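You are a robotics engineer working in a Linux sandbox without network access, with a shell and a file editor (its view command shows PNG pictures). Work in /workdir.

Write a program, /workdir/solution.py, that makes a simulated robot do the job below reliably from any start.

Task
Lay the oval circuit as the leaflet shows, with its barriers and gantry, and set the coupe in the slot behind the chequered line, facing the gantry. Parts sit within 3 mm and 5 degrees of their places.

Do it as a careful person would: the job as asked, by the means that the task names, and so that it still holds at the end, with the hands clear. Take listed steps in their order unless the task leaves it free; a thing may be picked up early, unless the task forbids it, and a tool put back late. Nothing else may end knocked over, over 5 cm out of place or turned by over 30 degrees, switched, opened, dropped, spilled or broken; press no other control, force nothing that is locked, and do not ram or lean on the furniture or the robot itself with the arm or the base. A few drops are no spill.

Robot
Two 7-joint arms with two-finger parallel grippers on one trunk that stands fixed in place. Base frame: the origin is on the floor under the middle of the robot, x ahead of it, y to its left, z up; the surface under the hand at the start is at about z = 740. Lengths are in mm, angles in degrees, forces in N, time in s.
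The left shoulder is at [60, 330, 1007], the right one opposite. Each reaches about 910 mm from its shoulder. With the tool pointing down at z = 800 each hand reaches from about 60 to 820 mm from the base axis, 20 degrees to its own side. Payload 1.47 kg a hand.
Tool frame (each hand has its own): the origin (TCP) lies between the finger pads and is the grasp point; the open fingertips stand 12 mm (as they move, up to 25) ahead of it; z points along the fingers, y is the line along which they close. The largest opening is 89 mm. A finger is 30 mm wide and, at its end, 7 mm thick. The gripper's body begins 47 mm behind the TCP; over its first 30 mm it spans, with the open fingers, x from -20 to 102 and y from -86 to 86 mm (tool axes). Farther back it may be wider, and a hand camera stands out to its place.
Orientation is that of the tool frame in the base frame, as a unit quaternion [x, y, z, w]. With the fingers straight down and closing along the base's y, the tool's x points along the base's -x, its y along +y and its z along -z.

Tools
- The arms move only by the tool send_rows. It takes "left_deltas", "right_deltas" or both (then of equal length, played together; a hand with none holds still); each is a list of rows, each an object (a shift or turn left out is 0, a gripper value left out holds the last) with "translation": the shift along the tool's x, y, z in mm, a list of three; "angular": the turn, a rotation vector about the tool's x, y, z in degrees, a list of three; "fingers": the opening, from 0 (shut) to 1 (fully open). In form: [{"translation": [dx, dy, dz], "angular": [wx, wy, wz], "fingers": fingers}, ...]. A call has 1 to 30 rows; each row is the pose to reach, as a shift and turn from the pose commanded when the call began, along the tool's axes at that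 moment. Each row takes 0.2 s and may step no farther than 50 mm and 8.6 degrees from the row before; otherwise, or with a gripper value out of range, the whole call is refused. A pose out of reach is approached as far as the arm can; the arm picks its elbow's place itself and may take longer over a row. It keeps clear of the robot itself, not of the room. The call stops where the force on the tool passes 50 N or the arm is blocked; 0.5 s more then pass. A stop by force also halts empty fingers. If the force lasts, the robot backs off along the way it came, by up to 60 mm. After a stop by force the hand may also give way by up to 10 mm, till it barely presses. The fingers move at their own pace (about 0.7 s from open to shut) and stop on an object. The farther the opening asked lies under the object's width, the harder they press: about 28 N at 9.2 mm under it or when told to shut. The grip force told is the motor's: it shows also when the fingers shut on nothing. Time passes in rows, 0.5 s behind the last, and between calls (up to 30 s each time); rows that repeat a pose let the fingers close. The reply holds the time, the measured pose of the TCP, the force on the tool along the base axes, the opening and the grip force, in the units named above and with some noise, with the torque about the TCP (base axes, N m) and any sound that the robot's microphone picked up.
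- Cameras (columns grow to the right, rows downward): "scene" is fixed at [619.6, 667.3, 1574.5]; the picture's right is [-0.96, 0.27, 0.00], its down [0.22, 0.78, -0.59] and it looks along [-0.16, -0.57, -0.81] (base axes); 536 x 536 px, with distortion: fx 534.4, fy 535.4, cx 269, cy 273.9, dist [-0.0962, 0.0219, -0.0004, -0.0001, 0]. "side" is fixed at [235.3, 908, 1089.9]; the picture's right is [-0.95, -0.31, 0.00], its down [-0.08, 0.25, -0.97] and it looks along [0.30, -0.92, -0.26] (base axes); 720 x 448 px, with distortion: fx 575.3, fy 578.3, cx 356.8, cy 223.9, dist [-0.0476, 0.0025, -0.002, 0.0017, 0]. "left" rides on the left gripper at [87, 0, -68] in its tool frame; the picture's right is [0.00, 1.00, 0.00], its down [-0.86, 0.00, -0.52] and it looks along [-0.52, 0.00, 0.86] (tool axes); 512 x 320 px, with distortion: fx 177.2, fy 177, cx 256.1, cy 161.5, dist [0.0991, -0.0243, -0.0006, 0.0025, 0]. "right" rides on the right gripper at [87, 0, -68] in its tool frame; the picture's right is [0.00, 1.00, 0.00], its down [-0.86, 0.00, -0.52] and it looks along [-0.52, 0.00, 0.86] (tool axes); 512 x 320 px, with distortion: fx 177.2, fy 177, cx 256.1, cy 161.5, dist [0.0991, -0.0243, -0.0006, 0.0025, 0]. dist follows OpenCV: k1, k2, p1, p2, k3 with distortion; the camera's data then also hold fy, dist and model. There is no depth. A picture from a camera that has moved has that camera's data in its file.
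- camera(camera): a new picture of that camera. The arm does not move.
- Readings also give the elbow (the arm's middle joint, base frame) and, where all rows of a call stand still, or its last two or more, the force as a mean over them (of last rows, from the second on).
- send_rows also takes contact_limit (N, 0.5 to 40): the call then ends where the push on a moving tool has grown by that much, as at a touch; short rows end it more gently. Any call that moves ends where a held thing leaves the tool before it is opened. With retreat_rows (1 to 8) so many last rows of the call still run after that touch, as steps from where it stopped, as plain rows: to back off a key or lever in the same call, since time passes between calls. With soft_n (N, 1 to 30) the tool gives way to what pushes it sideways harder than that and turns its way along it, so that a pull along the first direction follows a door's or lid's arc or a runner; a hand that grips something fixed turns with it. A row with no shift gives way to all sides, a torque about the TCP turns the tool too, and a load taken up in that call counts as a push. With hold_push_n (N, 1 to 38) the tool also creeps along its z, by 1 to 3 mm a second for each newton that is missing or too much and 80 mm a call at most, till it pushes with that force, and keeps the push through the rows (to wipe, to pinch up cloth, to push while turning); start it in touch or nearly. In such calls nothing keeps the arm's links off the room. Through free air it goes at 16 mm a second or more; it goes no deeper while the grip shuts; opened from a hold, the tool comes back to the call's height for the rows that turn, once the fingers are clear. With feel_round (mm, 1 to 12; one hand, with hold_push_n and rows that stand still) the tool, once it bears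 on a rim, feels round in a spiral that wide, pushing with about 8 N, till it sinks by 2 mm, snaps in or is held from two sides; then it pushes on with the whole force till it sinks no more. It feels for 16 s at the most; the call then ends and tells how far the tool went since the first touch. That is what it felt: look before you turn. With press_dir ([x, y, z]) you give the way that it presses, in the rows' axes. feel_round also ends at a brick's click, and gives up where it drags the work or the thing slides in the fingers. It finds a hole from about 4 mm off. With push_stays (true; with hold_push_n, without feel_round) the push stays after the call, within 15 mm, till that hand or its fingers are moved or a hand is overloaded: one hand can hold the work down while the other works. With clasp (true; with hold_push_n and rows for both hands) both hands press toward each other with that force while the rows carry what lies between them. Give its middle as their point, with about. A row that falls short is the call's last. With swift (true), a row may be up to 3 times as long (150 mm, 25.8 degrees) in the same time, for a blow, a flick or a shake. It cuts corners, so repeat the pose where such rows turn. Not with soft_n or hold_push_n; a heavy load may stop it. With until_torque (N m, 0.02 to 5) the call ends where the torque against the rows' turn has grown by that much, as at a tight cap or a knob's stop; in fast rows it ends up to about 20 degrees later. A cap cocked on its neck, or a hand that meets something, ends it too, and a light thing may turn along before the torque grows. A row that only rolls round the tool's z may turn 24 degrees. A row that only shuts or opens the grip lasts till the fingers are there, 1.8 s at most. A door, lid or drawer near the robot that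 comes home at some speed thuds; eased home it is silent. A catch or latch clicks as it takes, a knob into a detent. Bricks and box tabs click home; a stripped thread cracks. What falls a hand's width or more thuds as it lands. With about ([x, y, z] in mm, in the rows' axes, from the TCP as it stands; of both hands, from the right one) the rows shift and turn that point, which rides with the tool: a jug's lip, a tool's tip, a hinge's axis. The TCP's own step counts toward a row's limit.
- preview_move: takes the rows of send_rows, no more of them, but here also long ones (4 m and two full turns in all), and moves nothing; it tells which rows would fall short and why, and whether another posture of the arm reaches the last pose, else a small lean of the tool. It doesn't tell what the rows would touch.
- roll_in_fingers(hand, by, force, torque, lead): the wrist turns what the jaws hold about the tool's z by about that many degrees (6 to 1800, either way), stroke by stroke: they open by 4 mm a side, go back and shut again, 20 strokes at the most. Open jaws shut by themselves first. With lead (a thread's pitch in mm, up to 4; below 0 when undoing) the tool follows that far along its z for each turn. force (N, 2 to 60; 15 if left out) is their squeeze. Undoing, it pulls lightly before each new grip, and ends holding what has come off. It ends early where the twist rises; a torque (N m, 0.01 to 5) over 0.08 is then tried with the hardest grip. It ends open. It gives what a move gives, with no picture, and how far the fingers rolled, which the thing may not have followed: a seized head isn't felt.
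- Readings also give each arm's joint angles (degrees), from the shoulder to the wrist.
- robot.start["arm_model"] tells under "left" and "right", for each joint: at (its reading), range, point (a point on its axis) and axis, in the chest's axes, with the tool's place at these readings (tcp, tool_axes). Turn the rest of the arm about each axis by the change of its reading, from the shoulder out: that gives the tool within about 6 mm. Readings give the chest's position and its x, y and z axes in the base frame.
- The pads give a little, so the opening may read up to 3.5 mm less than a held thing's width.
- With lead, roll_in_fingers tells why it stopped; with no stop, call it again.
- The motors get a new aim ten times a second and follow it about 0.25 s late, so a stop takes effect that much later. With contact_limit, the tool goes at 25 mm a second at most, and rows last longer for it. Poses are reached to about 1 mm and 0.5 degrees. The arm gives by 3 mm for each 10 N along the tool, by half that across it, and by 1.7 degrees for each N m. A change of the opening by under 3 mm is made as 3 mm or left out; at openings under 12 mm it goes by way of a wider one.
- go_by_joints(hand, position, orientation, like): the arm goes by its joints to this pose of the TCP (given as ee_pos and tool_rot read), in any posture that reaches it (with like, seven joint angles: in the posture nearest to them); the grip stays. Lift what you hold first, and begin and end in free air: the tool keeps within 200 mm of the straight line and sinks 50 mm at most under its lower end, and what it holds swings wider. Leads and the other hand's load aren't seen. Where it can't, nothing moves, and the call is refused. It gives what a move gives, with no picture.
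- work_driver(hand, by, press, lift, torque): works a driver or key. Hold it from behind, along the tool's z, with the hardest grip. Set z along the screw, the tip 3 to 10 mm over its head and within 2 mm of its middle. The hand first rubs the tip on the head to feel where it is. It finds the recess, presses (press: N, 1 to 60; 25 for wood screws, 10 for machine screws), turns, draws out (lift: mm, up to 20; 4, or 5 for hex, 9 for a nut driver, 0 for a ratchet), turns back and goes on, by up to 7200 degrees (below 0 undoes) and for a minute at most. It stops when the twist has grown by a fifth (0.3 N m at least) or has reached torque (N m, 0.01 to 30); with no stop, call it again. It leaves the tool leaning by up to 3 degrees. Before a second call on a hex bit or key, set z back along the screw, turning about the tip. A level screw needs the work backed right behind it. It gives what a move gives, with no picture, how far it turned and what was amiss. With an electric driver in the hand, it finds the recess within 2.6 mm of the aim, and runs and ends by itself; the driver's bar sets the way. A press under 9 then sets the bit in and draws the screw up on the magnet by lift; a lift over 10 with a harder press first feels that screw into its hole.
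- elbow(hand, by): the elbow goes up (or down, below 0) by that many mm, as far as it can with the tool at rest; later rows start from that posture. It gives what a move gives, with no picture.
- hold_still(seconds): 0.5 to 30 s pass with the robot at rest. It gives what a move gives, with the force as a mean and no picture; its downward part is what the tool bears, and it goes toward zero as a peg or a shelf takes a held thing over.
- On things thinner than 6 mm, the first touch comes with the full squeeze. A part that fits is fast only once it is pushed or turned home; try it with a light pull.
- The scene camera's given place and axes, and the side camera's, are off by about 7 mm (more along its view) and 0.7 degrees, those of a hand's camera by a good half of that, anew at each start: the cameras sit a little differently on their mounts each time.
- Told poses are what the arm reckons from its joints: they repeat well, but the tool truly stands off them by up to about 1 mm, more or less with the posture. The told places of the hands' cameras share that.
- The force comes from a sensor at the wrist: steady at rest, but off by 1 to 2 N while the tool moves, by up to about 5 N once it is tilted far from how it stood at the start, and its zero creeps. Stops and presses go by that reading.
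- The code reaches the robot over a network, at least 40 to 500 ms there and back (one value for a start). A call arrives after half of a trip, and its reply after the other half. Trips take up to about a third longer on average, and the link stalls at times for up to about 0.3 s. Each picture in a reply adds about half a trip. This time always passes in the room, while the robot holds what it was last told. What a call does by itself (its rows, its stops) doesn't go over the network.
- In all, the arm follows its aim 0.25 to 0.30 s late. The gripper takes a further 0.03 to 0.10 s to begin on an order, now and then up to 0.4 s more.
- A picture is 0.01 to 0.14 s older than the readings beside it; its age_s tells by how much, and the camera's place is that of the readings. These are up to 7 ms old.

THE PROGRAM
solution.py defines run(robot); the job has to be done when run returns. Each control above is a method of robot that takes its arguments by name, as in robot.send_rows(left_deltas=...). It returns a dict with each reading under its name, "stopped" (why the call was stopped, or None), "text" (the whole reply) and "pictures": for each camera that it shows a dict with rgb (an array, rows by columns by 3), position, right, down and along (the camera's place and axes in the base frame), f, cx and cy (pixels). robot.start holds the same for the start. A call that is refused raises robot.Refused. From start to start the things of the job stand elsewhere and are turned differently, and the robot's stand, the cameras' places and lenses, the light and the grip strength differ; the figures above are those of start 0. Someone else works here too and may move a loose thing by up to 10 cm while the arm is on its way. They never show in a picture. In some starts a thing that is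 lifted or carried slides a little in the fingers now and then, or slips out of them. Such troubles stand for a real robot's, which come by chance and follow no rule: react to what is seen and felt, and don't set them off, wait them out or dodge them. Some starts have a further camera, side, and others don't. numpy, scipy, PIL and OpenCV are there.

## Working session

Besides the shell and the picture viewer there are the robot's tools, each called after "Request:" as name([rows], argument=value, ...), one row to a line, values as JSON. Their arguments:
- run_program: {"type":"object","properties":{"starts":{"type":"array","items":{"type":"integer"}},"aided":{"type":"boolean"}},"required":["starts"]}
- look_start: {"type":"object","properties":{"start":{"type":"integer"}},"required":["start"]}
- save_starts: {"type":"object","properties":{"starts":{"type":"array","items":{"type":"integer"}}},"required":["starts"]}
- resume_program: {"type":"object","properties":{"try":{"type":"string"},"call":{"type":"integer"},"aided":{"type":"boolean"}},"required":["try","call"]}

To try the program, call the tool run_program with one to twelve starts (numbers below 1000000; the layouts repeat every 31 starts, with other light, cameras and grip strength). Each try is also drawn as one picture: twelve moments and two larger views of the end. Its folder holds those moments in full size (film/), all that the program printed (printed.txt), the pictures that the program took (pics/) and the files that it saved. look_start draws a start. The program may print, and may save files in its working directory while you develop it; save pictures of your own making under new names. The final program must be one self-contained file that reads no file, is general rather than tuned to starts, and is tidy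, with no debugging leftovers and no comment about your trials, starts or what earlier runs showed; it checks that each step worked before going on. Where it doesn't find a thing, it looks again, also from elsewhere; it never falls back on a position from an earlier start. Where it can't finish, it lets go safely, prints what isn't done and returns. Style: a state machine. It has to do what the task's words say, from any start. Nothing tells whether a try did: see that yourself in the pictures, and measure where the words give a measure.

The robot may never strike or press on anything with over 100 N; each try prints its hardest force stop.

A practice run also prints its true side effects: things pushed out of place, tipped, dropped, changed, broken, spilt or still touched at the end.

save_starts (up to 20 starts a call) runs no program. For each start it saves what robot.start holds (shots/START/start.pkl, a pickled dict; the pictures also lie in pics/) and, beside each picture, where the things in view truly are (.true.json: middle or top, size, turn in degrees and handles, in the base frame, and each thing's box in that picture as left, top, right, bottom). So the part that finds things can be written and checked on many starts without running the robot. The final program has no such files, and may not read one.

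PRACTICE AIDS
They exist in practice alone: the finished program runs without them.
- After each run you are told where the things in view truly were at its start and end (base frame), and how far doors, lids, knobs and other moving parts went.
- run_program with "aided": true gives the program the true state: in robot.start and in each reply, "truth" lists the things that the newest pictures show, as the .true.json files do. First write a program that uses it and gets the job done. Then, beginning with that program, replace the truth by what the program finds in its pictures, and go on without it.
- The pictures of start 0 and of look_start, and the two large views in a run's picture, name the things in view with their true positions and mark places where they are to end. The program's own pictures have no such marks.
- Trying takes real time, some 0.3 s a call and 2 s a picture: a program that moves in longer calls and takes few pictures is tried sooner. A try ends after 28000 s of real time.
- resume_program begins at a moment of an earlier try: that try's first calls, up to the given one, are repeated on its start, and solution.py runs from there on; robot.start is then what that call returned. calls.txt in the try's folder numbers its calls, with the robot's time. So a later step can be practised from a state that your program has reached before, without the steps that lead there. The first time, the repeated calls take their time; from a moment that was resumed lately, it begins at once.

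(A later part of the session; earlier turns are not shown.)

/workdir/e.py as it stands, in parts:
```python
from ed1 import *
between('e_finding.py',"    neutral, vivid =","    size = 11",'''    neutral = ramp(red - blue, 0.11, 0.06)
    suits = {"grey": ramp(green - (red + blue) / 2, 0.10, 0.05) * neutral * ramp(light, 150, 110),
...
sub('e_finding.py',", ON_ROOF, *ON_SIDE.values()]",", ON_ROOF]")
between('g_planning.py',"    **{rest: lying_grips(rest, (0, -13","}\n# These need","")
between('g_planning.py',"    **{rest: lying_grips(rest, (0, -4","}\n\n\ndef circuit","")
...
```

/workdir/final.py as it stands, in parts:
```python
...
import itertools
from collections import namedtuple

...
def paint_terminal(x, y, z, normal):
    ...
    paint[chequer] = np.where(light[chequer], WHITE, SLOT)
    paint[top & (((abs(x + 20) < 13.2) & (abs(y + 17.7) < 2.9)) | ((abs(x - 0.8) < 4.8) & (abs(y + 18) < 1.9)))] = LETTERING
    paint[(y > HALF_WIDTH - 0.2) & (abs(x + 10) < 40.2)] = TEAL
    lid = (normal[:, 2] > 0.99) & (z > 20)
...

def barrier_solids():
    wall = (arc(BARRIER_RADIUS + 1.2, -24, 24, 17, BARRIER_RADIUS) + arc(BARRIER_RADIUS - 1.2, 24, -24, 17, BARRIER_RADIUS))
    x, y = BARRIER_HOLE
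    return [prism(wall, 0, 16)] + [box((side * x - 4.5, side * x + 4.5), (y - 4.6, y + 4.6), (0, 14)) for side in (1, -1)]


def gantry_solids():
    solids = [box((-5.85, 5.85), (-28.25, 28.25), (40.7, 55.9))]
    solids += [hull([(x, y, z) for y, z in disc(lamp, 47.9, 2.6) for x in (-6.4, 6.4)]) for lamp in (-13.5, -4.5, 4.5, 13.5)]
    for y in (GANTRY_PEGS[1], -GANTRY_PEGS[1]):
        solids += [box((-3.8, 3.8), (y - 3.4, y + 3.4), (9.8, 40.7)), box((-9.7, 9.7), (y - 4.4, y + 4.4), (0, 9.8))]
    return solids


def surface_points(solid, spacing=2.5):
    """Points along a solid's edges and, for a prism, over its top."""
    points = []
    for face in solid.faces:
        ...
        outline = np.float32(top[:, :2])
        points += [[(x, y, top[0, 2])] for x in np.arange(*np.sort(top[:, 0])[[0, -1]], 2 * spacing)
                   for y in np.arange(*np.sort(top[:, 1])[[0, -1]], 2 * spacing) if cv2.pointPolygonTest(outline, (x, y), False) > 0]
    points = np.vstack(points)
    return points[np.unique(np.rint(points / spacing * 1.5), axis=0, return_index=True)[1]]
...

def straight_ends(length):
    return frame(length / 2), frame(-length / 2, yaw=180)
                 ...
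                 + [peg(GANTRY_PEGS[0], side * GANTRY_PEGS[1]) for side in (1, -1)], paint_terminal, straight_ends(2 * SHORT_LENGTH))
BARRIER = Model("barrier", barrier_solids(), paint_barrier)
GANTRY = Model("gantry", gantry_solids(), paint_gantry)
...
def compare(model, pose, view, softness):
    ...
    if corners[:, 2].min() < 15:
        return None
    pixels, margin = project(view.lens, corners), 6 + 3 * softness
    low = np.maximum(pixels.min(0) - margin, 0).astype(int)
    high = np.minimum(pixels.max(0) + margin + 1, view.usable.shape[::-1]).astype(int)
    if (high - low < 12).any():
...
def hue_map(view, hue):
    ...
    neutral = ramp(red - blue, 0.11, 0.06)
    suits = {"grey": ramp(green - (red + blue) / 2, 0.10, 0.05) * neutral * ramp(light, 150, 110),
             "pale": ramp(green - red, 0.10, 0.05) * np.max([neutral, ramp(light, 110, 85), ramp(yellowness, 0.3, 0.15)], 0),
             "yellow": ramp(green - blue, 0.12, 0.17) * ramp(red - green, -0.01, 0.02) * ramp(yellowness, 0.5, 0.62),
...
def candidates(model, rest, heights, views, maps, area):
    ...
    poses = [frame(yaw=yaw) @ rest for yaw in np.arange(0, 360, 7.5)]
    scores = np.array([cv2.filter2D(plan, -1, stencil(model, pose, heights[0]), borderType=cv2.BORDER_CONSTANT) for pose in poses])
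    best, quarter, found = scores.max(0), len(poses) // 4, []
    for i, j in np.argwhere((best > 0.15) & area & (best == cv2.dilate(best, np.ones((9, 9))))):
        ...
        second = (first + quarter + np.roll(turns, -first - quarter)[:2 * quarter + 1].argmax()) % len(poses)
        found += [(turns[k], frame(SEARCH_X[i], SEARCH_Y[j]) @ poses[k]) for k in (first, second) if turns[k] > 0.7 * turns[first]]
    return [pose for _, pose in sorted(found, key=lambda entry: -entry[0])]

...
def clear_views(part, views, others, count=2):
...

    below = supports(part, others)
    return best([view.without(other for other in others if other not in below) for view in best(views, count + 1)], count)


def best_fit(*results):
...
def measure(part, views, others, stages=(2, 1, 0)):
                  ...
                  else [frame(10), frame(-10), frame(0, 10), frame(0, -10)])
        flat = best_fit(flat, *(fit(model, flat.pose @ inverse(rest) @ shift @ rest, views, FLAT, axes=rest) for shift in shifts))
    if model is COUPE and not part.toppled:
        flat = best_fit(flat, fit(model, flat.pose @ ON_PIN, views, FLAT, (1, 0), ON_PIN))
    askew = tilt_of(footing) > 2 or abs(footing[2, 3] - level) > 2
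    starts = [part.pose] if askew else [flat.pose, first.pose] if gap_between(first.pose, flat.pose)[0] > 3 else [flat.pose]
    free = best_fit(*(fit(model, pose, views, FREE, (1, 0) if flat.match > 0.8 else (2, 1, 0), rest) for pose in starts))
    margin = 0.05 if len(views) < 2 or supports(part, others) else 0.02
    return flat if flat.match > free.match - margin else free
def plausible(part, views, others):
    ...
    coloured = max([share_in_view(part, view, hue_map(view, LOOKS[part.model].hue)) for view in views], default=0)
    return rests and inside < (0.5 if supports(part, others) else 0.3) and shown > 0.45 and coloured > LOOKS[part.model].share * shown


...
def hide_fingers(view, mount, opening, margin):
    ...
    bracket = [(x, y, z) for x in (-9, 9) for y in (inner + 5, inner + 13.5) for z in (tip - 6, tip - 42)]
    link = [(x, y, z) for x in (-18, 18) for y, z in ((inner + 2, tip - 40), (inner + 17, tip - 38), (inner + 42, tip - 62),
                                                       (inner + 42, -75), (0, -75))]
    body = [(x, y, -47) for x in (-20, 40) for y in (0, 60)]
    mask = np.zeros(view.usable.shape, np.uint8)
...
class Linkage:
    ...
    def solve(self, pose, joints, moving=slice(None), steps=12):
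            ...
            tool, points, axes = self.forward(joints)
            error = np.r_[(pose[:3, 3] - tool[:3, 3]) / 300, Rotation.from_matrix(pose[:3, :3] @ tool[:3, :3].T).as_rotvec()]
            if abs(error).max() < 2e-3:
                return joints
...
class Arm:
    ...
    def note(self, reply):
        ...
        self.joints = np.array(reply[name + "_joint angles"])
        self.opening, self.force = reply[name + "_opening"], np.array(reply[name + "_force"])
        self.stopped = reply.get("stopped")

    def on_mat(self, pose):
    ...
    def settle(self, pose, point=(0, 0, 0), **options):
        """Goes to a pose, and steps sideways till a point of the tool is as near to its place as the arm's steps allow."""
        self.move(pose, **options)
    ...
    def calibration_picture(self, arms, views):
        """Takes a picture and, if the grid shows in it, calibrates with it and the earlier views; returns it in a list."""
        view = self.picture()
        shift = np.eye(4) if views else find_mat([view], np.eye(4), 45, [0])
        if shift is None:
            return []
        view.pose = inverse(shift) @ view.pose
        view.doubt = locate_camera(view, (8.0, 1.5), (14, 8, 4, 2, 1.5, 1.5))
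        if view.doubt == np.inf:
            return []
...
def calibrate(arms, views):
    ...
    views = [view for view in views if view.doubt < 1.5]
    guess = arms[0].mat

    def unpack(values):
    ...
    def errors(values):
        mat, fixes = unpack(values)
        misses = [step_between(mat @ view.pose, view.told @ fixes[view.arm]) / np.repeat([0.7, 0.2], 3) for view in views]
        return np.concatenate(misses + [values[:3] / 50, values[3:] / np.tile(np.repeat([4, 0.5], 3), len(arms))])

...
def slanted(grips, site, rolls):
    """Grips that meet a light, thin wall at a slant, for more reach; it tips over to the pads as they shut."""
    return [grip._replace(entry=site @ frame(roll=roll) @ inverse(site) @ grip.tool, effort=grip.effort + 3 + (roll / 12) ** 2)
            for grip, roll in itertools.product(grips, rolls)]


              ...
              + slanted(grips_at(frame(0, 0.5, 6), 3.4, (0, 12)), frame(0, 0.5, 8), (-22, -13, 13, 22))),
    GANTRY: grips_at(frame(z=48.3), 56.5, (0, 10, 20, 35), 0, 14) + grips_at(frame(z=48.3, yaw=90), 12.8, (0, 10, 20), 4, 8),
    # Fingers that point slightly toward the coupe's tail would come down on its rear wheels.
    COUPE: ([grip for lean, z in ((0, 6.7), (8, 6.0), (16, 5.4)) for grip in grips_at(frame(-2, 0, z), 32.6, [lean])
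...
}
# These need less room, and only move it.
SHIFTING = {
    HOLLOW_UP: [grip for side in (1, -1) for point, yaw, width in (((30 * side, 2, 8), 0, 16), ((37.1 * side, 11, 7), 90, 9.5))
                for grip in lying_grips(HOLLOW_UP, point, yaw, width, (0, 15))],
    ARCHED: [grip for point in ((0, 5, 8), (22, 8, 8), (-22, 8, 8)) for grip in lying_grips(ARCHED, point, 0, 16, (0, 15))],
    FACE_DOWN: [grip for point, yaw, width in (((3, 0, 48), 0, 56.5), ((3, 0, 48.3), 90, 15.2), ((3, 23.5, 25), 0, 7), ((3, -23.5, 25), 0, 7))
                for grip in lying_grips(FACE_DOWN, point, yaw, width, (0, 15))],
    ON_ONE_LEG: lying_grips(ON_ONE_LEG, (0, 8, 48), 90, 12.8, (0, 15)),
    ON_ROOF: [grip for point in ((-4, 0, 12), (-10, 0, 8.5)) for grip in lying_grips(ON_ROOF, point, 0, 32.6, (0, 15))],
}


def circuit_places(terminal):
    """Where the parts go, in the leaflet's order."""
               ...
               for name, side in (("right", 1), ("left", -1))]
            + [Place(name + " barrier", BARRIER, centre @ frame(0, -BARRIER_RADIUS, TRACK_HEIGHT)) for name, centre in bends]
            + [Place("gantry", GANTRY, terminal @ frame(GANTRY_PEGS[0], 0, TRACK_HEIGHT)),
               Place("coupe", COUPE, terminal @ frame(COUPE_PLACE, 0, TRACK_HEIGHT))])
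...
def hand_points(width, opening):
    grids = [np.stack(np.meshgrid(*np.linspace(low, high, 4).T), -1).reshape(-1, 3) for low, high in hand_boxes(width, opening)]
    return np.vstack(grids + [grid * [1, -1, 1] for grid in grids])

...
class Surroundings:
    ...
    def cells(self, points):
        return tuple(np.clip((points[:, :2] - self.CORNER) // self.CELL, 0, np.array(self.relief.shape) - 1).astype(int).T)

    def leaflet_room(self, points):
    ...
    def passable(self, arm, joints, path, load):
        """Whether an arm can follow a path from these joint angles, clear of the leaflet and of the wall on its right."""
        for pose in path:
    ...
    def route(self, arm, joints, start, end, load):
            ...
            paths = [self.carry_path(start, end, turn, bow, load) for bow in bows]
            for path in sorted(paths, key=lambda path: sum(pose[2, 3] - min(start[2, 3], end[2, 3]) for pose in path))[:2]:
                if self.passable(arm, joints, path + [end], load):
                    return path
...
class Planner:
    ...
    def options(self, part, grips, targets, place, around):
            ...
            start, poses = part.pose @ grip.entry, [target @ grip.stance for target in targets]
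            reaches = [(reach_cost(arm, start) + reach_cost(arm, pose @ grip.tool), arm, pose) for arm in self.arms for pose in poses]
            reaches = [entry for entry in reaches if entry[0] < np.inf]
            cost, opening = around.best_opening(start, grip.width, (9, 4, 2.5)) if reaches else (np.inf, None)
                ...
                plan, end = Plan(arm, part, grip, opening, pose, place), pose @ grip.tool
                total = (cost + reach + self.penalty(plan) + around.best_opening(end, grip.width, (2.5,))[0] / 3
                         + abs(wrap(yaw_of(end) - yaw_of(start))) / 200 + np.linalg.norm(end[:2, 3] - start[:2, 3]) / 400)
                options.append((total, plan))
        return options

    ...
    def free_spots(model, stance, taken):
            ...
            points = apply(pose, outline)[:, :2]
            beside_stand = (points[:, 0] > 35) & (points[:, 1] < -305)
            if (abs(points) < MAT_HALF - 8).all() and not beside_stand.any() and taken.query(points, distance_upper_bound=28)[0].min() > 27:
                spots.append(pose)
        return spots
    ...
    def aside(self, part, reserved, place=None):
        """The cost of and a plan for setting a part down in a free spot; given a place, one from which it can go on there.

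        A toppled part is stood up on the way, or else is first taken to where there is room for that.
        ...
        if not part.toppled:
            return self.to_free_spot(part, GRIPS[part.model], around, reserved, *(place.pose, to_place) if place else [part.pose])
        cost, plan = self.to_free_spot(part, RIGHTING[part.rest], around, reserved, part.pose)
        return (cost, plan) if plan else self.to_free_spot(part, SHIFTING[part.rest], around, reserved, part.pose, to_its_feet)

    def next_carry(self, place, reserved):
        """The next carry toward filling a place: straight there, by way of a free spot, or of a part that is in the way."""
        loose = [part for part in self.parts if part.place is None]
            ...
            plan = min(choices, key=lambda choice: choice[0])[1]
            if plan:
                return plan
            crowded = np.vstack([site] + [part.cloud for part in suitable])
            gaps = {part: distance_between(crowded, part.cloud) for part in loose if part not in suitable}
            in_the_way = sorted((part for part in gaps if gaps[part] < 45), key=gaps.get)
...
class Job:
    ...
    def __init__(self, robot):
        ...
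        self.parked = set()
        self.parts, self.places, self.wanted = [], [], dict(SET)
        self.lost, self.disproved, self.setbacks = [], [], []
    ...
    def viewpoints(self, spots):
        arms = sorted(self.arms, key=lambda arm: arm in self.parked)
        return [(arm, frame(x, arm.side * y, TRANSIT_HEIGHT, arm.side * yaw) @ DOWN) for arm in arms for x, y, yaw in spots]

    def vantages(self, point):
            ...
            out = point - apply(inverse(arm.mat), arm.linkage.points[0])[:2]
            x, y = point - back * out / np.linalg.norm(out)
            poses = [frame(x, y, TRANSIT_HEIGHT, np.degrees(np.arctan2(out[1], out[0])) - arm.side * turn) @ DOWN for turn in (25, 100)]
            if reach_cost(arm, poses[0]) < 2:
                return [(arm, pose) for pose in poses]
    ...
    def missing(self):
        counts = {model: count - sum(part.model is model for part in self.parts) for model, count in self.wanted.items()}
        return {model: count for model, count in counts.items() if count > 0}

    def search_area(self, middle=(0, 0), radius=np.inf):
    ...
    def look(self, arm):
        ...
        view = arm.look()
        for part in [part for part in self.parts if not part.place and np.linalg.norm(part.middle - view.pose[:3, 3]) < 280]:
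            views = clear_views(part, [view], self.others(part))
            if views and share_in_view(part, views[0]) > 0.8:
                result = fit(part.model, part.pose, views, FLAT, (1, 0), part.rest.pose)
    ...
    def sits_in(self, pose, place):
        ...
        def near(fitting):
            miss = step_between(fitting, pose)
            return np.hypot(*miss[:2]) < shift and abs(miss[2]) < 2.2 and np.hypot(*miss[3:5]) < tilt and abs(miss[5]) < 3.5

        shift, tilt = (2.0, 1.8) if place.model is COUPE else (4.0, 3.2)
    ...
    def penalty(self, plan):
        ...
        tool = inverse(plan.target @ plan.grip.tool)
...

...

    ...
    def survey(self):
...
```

```bash
cd /workdir; rm -rf src_old5; cp -r src src_old5; cat > /tmp/e4.py <<'EOF'
import sys; sys.path.insert(0,'/workdir')
from ed1 import *
B,E,F,G,H='b_models.py','e_finding.py','f_arm.py','g_planning.py','h_job.py'
sub(B,'''    paint[top & (((abs(x + 20) < 13.2) & (abs(y + 17.7) < 2.9)) | ((abs(x - 0.8) < 4.8) & (abs(y + 18) < 1.9)))] = LETTERING
''','''    paint[top & (abs(x + 20) < 13.2) & (abs(y + 17.7) < 2.9)] = LETTERING
    paint[top & (abs(x - 0.8) < 4.8) & (abs(y + 18) < 1.9)] = LETTERING
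''')
between(B,'def barrier_solids','def surface_points','''def barrier_solids():
    wall = arc(BARRIER_RADIUS + 1.2, -24, 24, 17, BARRIER_RADIUS) + arc(BARRIER_RADIUS - 1.2, 24, -24, 17, BARRIER_RADIUS)
    x, y = BARRIER_HOLE
    feet = [box((side * x - 4.5, side * x + 4.5), (y - 4.6, y + 4.6), (0, 14)) for side in (1, -1)]
    return [prism(wall, 0, 16)] + feet


def gantry_solids():
    solids = [box((-5.85, 5.85), (-28.25, 28.25), (40.7, 55.9))]
    for lamp in (-13.5, -4.5, 4.5, 13.5):
        solids.append(hull([(x, y, z) for y, z in disc(lamp, 47.9, 2.6) for x in (-6.4, 6.4)]))
    for y in (GANTRY_PEGS[1], -GANTRY_PEGS[1]):
        solids += [box((-3.8, 3.8), (y - 3.4, y + 3.4), (9.8, 40.7)), box((-9.7, 9.7), (y - 4.4, y + 4.4), (0, 9.8))]
    return solids


''')
sub(B,'''    wall = arc(BARRIER_RADIUS + 1.2, -24, 24, 17, BARRIER_RADIUS) + arc(BARRIER_RADIUS - 1.2, 24, -24, 17, BARRIER_RADIUS)
    x, y = BARRIER_HOLE
''','''    radius, (x, y) = BARRIER_RADIUS, BARRIER_HOLE
    wall = arc(radius + 1.2, -24, 24, 17, radius) + arc(radius - 1.2, 24, -24, 17, radius)
''')
sub(B,'''        points += [[(x, y, top[0, 2])] for x in np.arange(*np.sort(top[:, 0])[[0, -1]], 2 * spacing)
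                   for y in np.arange(*np.sort(top[:, 1])[[0, -1]], 2 * spacing) if cv2.pointPolygonTest(outline, (x, y), False) > 0]
''','''        xs, ys = (np.arange(values.min(), values.max(), 2 * spacing) for values in top[:, :2].T)
        points += [[(x, y, top[0, 2])] for x in xs for y in ys if cv2.pointPolygonTest(outline, (x, y), False) > 0]
''')
between(B,'def straight_ends','BARRIER = Model','''SHORT_ENDS = frame(SHORT_LENGTH / 2), frame(-SHORT_LENGTH / 2, yaw=180)
TERMINAL_ENDS = frame(SHORT_LENGTH), frame(-SHORT_LENGTH, yaw=180)
CURVE_ENDS = along_arc(CURVE_RADIUS, 45, 0), along_arc(CURVE_RADIUS, -45, 0) @ frame(yaw=180)


def curve_solids():
    outer = arc(CURVE_RADIUS + HALF_WIDTH, -45, 45, 25, CURVE_RADIUS)
    inner = arc(CURVE_RADIUS - HALF_WIDTH, 45, -45, 19, CURVE_RADIUS)
    pegs = [peg(*point) for point in arc(108.5, -20, 20, 2, CURVE_RADIUS)]
    return track_solids(CURVE_ENDS, outer[1:-1], inner[1:-1]) + pegs


def terminal_solids():
    pegs = [peg(GANTRY_PEGS[0], side * GANTRY_PEGS[1]) for side in (1, -1)]
    return track_solids(TERMINAL_ENDS) + [box((-49.3, 29.3), (HALF_WIDTH, 61.3), (0, 23.7))] + pegs


CURVE = Model("curve", curve_solids(), paint_curve, CURVE_ENDS)
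SHORT = Model("short straight", track_solids(SHORT_ENDS), paint_short, SHORT_ENDS)
TERMINAL = Model("terminal track", terminal_solids(), paint_terminal, TERMINAL_ENDS)
''')
sub(E,'''    suits = {"grey"''','''    dark, reddish = ramp(light, 110, 85), ramp(yellowness, 0.3, 0.15)
    suits = {"grey"''')
sub(E,'np.max([neutral, ramp(light, 110, 85), ramp(yellowness, 0.3, 0.15)], 0)','np.max([neutral, dark, reddish], 0)')
sub(E,'''    scores = np.array([cv2.filter2D(plan, -1, stencil(model, pose, heights[0]), borderType=cv2.BORDER_CONSTANT) for pose in poses])
''','''    stencils = [stencil(model, pose, heights[0]) for pose in poses]
    scores = np.array([cv2.filter2D(plan, -1, weights, borderType=cv2.BORDER_CONSTANT) for weights in stencils])
''')
sub(E,'''poses[k]) for k in (first, second) if turns[k] > 0.7 * turns[first]]''','''poses[k])
                  for k in (first, second) if turns[k] > 0.7 * turns[first]]''')
sub(E,'''    below = supports(part, others)
    return best([view.without(other for other in others if other not in below) for view in best(views, count + 1)], count)
''','''    below = supports(part, others)
    hiding = [other for other in others if other not in below]
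    return best([view.without(hiding) for view in best(views, count + 1)], count)
''')
sub(E,'''        flat = best_fit(flat, *(fit(model, flat.pose @ inverse(rest) @ shift @ rest, views, FLAT, axes=rest) for shift in shifts))
''','''        starts = [first.pose @ inverse(rest) @ shift @ rest for shift in shifts]
        flat = best_fit(first, *(fit(model, pose, views, FLAT, axes=rest) for pose in starts))
''')
sub(E,'''    askew = tilt_of(footing) > 2 or abs(footing[2, 3] - level) > 2
    starts = [part.pose] if askew else [flat.pose, first.pose] if gap_between(first.pose, flat.pose)[0] > 3 else [flat.pose]
    free = best_fit(*(fit(model, pose, views, FREE, (1, 0) if flat.match > 0.8 else (2, 1, 0), rest) for pose in starts))
''','''    if tilt_of(footing) > 2 or abs(footing[2, 3] - level) > 2:
        starts = [part.pose]
    else:
        starts = [flat.pose, first.pose] if gap_between(first.pose, flat.pose)[0] > 3 else [flat.pose]
    stages = (1, 0) if flat.match > 0.8 else (2, 1, 0)
    free = best_fit(*(fit(model, pose, views, FREE, stages, rest) for pose in starts))
''')
sub(E,'''    return rests and inside < (0.5 if supports(part, others) else 0.3) and shown > 0.45 and coloured > LOOKS[part.model].share * shown
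''','''    apart = inside < (0.5 if supports(part, others) else 0.3)
    return rests and apart and shown > 0.45 and coloured > LOOKS[part.model].share * shown
''')
sub(F,'''    link = [(x, y, z) for x in (-18, 18) for y, z in ((inner + 2, tip - 40), (inner + 17, tip - 38), (inner + 42, tip - 62),
                                                       (inner + 42, -75), (0, -75))]
''','''    outline = (inner + 2, tip - 40), (inner + 17, tip - 38), (inner + 42, tip - 62), (inner + 42, -75), (0, -75)
    link = [(x, y, z) for x in (-18, 18) for y, z in outline]
''')
sub(F,'''            error = np.r_[(pose[:3, 3] - tool[:3, 3]) / 300, Rotation.from_matrix(pose[:3, :3] @ tool[:3, :3].T).as_rotvec()]
''','''            turn = Rotation.from_matrix(pose[:3, :3] @ tool[:3, :3].T).as_rotvec()
            error = np.r_[(pose[:3, 3] - tool[:3, 3]) / 300, turn]
''')
sub(F,'Goes to a pose, and steps sideways till a point of the tool is as near to its place as the arm\'s steps allow.','Goes to a pose, then steps sideways till a point of the tool is as near its place as the arm allows.')
sub(F,'Takes a picture and, if the grid shows in it, calibrates with it and the earlier views; returns it in a list.','Takes a picture; if the grid shows in it, calibrates with it and the earlier views and returns it.')
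sub(F,'''        if shift is None:
            return []
''','''        if shift is None:
            return None
''')
sub(F,'''            return []
        calibrate(arms, views + [view])
        return [view]
''','''            return None
        calibrate(arms, views + [view])
        return view
''')
sub(H,'''                if self.go_over(arm, pose):
                    views += arm.calibration_picture(self.arms, views)
''','''                view = self.go_over(arm, pose) and arm.calibration_picture(self.arms, views)
                if view:
                    views.append(view)
''')
sub(F,'''        misses = [step_between(mat @ view.pose, view.told @ fixes[view.arm]) / np.repeat([0.7, 0.2], 3) for view in views]
''','''        misses = [step_between(mat @ view.pose, view.told @ fixes[view.arm]) / noise for view in views]
''')
sub(F,'    guess = arms[0].mat\n','    guess, noise = arms[0].mat, np.repeat([0.7, 0.2], 3)\n')
sub(F,'''        self.opening, self.force = reply[name + "_opening"], np.array(reply[name + "_force"])
        self.stopped = reply.get("stopped")
''','''        self.opening, self.stopped = reply[name + "_opening"], reply.get("stopped")
        self.force = np.array(reply[name + "_force"])  # dev
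''')
sub(G,'''@ grip.tool, effort=grip.effort + 3 + (roll / 12) ** 2)
''','''@ grip.tool,
                          effort=grip.effort + 3 + (roll / 12) ** 2)
''')
sub(G,'''    GANTRY: grips_at(frame(z=48.3), 56.5, (0, 10, 20, 35), 0, 14) + grips_at(frame(z=48.3, yaw=90), 12.8, (0, 10, 20), 4, 8),
''','''    GANTRY: (grips_at(frame(z=48.3), 56.5, (0, 10, 20, 35), 0, 14)
             + grips_at(frame(z=48.3, yaw=90), 12.8, (0, 10, 20), 4, 8)),
''')
between(G,'# These need less room','def circuit_places','''# These need less room, and only move it.
SHIFTING = {rest: [grip for site in sites for grip in lying_grips(rest, *site, (0, 15))] for rest, sites in {
    HOLLOW_UP: [((30, 2, 8), 0, 16), ((37.1, 11, 7), 90, 9.5), ((-30, 2, 8), 0, 16), ((-37.1, 11, 7), 90, 9.5)],
    ARCHED: [((0, 5, 8), 0, 16), ((22, 8, 8), 0, 16), ((-22, 8, 8), 0, 16)],
    FACE_DOWN: [((3, 0, 48), 0, 56.5), ((3, 0, 48.3), 90, 15.2), ((3, 23.5, 25), 0, 7), ((3, -23.5, 25), 0, 7)],
    ON_ONE_LEG: [((0, 8, 48), 90, 12.8)],
    ON_ROOF: [((-4, 0, 12), 0, 32.6), ((-10, 0, 8.5), 0, 32.6)],
}.items()}


''')
sub(G,'''frame(0, -BARRIER_RADIUS, TRACK_HEIGHT)) for name, centre in bends]''','''frame(0, -BARRIER_RADIUS, TRACK_HEIGHT))
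               for name, centre in bends]''')
sub(G,'''.reshape(-1, 3) for low, high in hand_boxes(width, opening)]''','''.reshape(-1, 3)
             for low, high in hand_boxes(width, opening)]''')
sub(G,'''        return tuple(np.clip((points[:, :2] - self.CORNER) // self.CELL, 0, np.array(self.relief.shape) - 1).astype(int).T)
''','''        cells = (points[:, :2] - self.CORNER) // self.CELL
        return tuple(np.clip(cells, 0, np.array(self.relief.shape) - 1).astype(int).T)
''')
sub(G,'Whether an arm can follow a path from these joint angles, clear of the leaflet and of the wall on its right.','Whether an arm can follow a path from these joint angles, clear of the leaflet and the wall on the right.')
sub(G,'''            for path in sorted(paths, key=lambda path: sum(pose[2, 3] - min(start[2, 3], end[2, 3]) for pose in path))[:2]:
''','''            paths.sort(key=lambda path: sum(pose[2, 3] - min(start[2, 3], end[2, 3]) for pose in path))
            for path in paths[:2]:
''')
sub(G,''', arm, pose) for arm in self.arms for pose in poses]''',''', arm, pose)
                       for arm in self.arms for pose in poses]''')
sub(G,'''                total = (cost + reach + self.penalty(plan) + around.best_opening(end, grip.width, (2.5,))[0] / 3
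                         + abs(wrap(yaw_of(end) - yaw_of(start))) / 200 + np.linalg.norm(end[:2, 3] - start[:2, 3]) / 400)
                options.append((total, plan))
''','''                crowding = around.best_opening(end, grip.width, (2.5,))[0] / 3
                way = abs(wrap(yaw_of(end) - yaw_of(start))) / 200 + np.linalg.norm(end[:2, 3] - start[:2, 3]) / 400
                options.append((cost + reach + self.penalty(plan) + crowding + way, plan))
''')
sub(G,'''            beside_stand = (points[:, 0] > 35) & (points[:, 1] < -305)
            if (abs(points) < MAT_HALF - 8).all() and not beside_stand.any() and taken.query(points, distance_upper_bound=28)[0].min() > 27:
''','''            on_mat, by_stand = (abs(points) < MAT_HALF - 8).all(), ((points[:, 0] > 35) & (points[:, 1] < -305)).any()
            if on_mat and not by_stand and taken.query(points, distance_upper_bound=28)[0].min() > 27:
''')
sub(G,'''"""The cost of and a plan for setting a part down in a free spot; given a place, one from which it can go on there.
''','''"""The cost of and a plan for setting a part down in a free spot, from which it can go on to a given place.
''')
sub(G,'''            return self.to_free_spot(part, GRIPS[part.model], around, reserved, *(place.pose, to_place) if place else [part.pose])
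''','''            aim, onward = (place.pose, to_place) if place else (part.pose, None)
            return self.to_free_spot(part, GRIPS[part.model], around, reserved, aim, onward)
''')
sub(G,'''        return (cost, plan) if plan else self.to_free_spot(part, SHIFTING[part.rest], around, reserved, part.pose, to_its_feet)
''','''        if plan:
            return cost, plan
        return self.to_free_spot(part, SHIFTING[part.rest], around, reserved, part.pose, to_its_feet)
''')
sub(G,'The next carry toward filling a place: straight there, by way of a free spot, or of a part that is in the way.','The next carry toward filling a place: straight there, to a free spot first, or to clear the way.')
sub(H,'''arm.side * yaw) @ DOWN) for arm in arms for x, y, yaw in spots]''','''arm.side * yaw) @ DOWN)
                for arm in arms for x, y, yaw in spots]''')
sub(H,'''            x, y = point - back * out / np.linalg.norm(out)
            poses = [frame(x, y, TRANSIT_HEIGHT, np.degrees(np.arctan2(out[1], out[0])) - arm.side * turn) @ DOWN for turn in (25, 100)]
''','''            (x, y), yaw = point - back * out / np.linalg.norm(out), np.degrees(np.arctan2(out[1], out[0]))
            poses = [frame(x, y, TRANSIT_HEIGHT, yaw - arm.side * turn) @ DOWN for turn in (25, 100)]
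''')
sub(H,'''        counts = {model: count - sum(part.model is model for part in self.parts) for model, count in self.wanted.items()}
        return {model: count for model, count in counts.items() if count > 0}
''','''        return self.wanted - Counter(part.model for part in self.parts)
''')
sub('a_geometry.py','import namedtuple','import Counter, namedtuple')
sub(H,'dict(SET)','Counter(SET)',2)
sub(H,'''        for part in [part for part in self.parts if not part.place and np.linalg.norm(part.middle - view.pose[:3, 3]) < 280]:
            views = clear_views(part, [view], self.others(part))
''','''        for part in [part for part in self.parts if np.linalg.norm(part.middle - view.pose[:3, 3]) < 280]:
            views = [] if part.place else clear_views(part, [view], self.others(part))
''')
sub(H,'''            return np.hypot(*miss[:2]) < shift and abs(miss[2]) < 2.2 and np.hypot(*miss[3:5]) < tilt and abs(miss[5]) < 3.5
''','''            level = abs(miss[2]) < 2.2 and np.hypot(*miss[3:5]) < tilt
            return level and np.hypot(*miss[:2]) < shift and abs(miss[5]) < 3.5
''')
between(H,'        tool = inverse(plan.target @ plan.grip.tool)','    # ------------------------------------------------------------ the part in the hand','''        tool = inverse(plan.target @ plan.grip.tool)
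        hosts = self.hosts(plan.place) if plan.place and plan.part.model.ends else []
        blind = bool(hosts) and all(apply(tool, host.middle)[0] < 0 for host in hosts)
        failures = sum(failed.arm is plan.arm and failed.grip is plan.grip
                       and (failed.part is plan.part or plan.part.toppled) for failed in self.setbacks)
        return 3 * blind + 4 * failures

''')
sub(H,'Tries spots round a pose of the held part, from clear above it, till its point sinks to that depth under it.','Tries spots round a pose of the held part, from clear above it, till its point sinks by that depth.')
sub(H,'''            arm.settle(frame(*offset, clear) @ pose @ inverse(self.hold), apply(self.hold, point), pace=4, contact_limit=8)
''','''            above = frame(*offset, clear) @ pose @ inverse(self.hold)
            arm.settle(above, apply(self.hold, point), pace=4, contact_limit=8)
''')
sub(H,"Corrects the coupe's hold by the height at which its guide pin touches the track; tells whether it did touch.","Corrects the coupe's hold by the height at which its guide pin touches the track; tells whether it did.")
sub(H,'''                self.parts += search(part.model, 1, views, self.parts, self.search_area(part.middle, 150), hints, self.disproved)
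''','''                area = self.search_area(part.middle, 150)
                self.parts += search(part.model, 1, views, self.parts, area, hints, self.disproved)
''')
sub(H,'''            result = fit(part.model, arm.pose @ self.hold, views, JUST_GRIPPED if grip.entry is grip.tool else JUST_TIPPED, (1, 0))
''','''            freedom = JUST_GRIPPED if grip.entry is grip.tool else JUST_TIPPED
            result = fit(part.model, arm.pose @ self.hold, views, freedom, (1, 0))
''')
sub(H,'''        path = self.planner.around(part).route(arm, arm.joints, arm.pose, end, load_points(part.model, self.hold, grip.width))
''','''        load = load_points(part.model, self.hold, grip.width)
        path = self.planner.around(part).route(arm, arm.joints, arm.pose, end, load)
''')
EOF
python /tmp/e4.py && ./mk.sh && python fin.py final.py && awk 'length>120' final.py; cat src_old5/[a-y]_*.py > /tmp/oldcore.py; python - <<'EOF'
import sys; sys.path[:0]=['/tmp','/workdir']
import oldcore as o, final as n, numpy as np
for k in 'CURVE SHORT TERMINAL BARRIER GANTRY COUPE'.split():
    a,b=getattr(o,k),getattr(n,k); print(k,a.cloud.shape,b.cloud.shape,abs(a.corners-b.corners).max(),[abs(x-y).max() for x,y in zip(a.ends,b.ends)])
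for (ra,a),(rb,b) in zip(o.SHIFTING.items(),n.SHIFTING.items()): print(len(a),len(b),max(abs(x.tool-y.tool).max()+abs(x.width-y.width) for x,y in zip(a,b)))
EOF
```

```text
CURVE (1066, 3) (1066, 3) 0.0 [np.float64(0.0), np.float64(0.0)]
SHORT (556, 3) (556, 3) 0.0 [np.float64(0.0), np.float64(0.0)]
TERMINAL (1211, 3) (1211, 3) 0.0 [np.float64(0.0), np.float64(0.0)]
BARRIER (510, 3) (510, 3) 0.0 []
GANTRY (744, 3) (744, 3) 0.0 []
COUPE (1213, 3) (1213, 3) 0.0 []
24 24 0.0
18 18 0.0
24 24 0.0
6 6 0.0
12 12 0.0
```

```bash
cd /workdir; python fin.py; cp solution.py final_v1.py; tail -5 solution.py
```

```text
        print("Not done: " + ", ".join(left) if left else "The circuit is laid and the coupe is in its slot.")


def run(robot):
    Job(robot).run()
```

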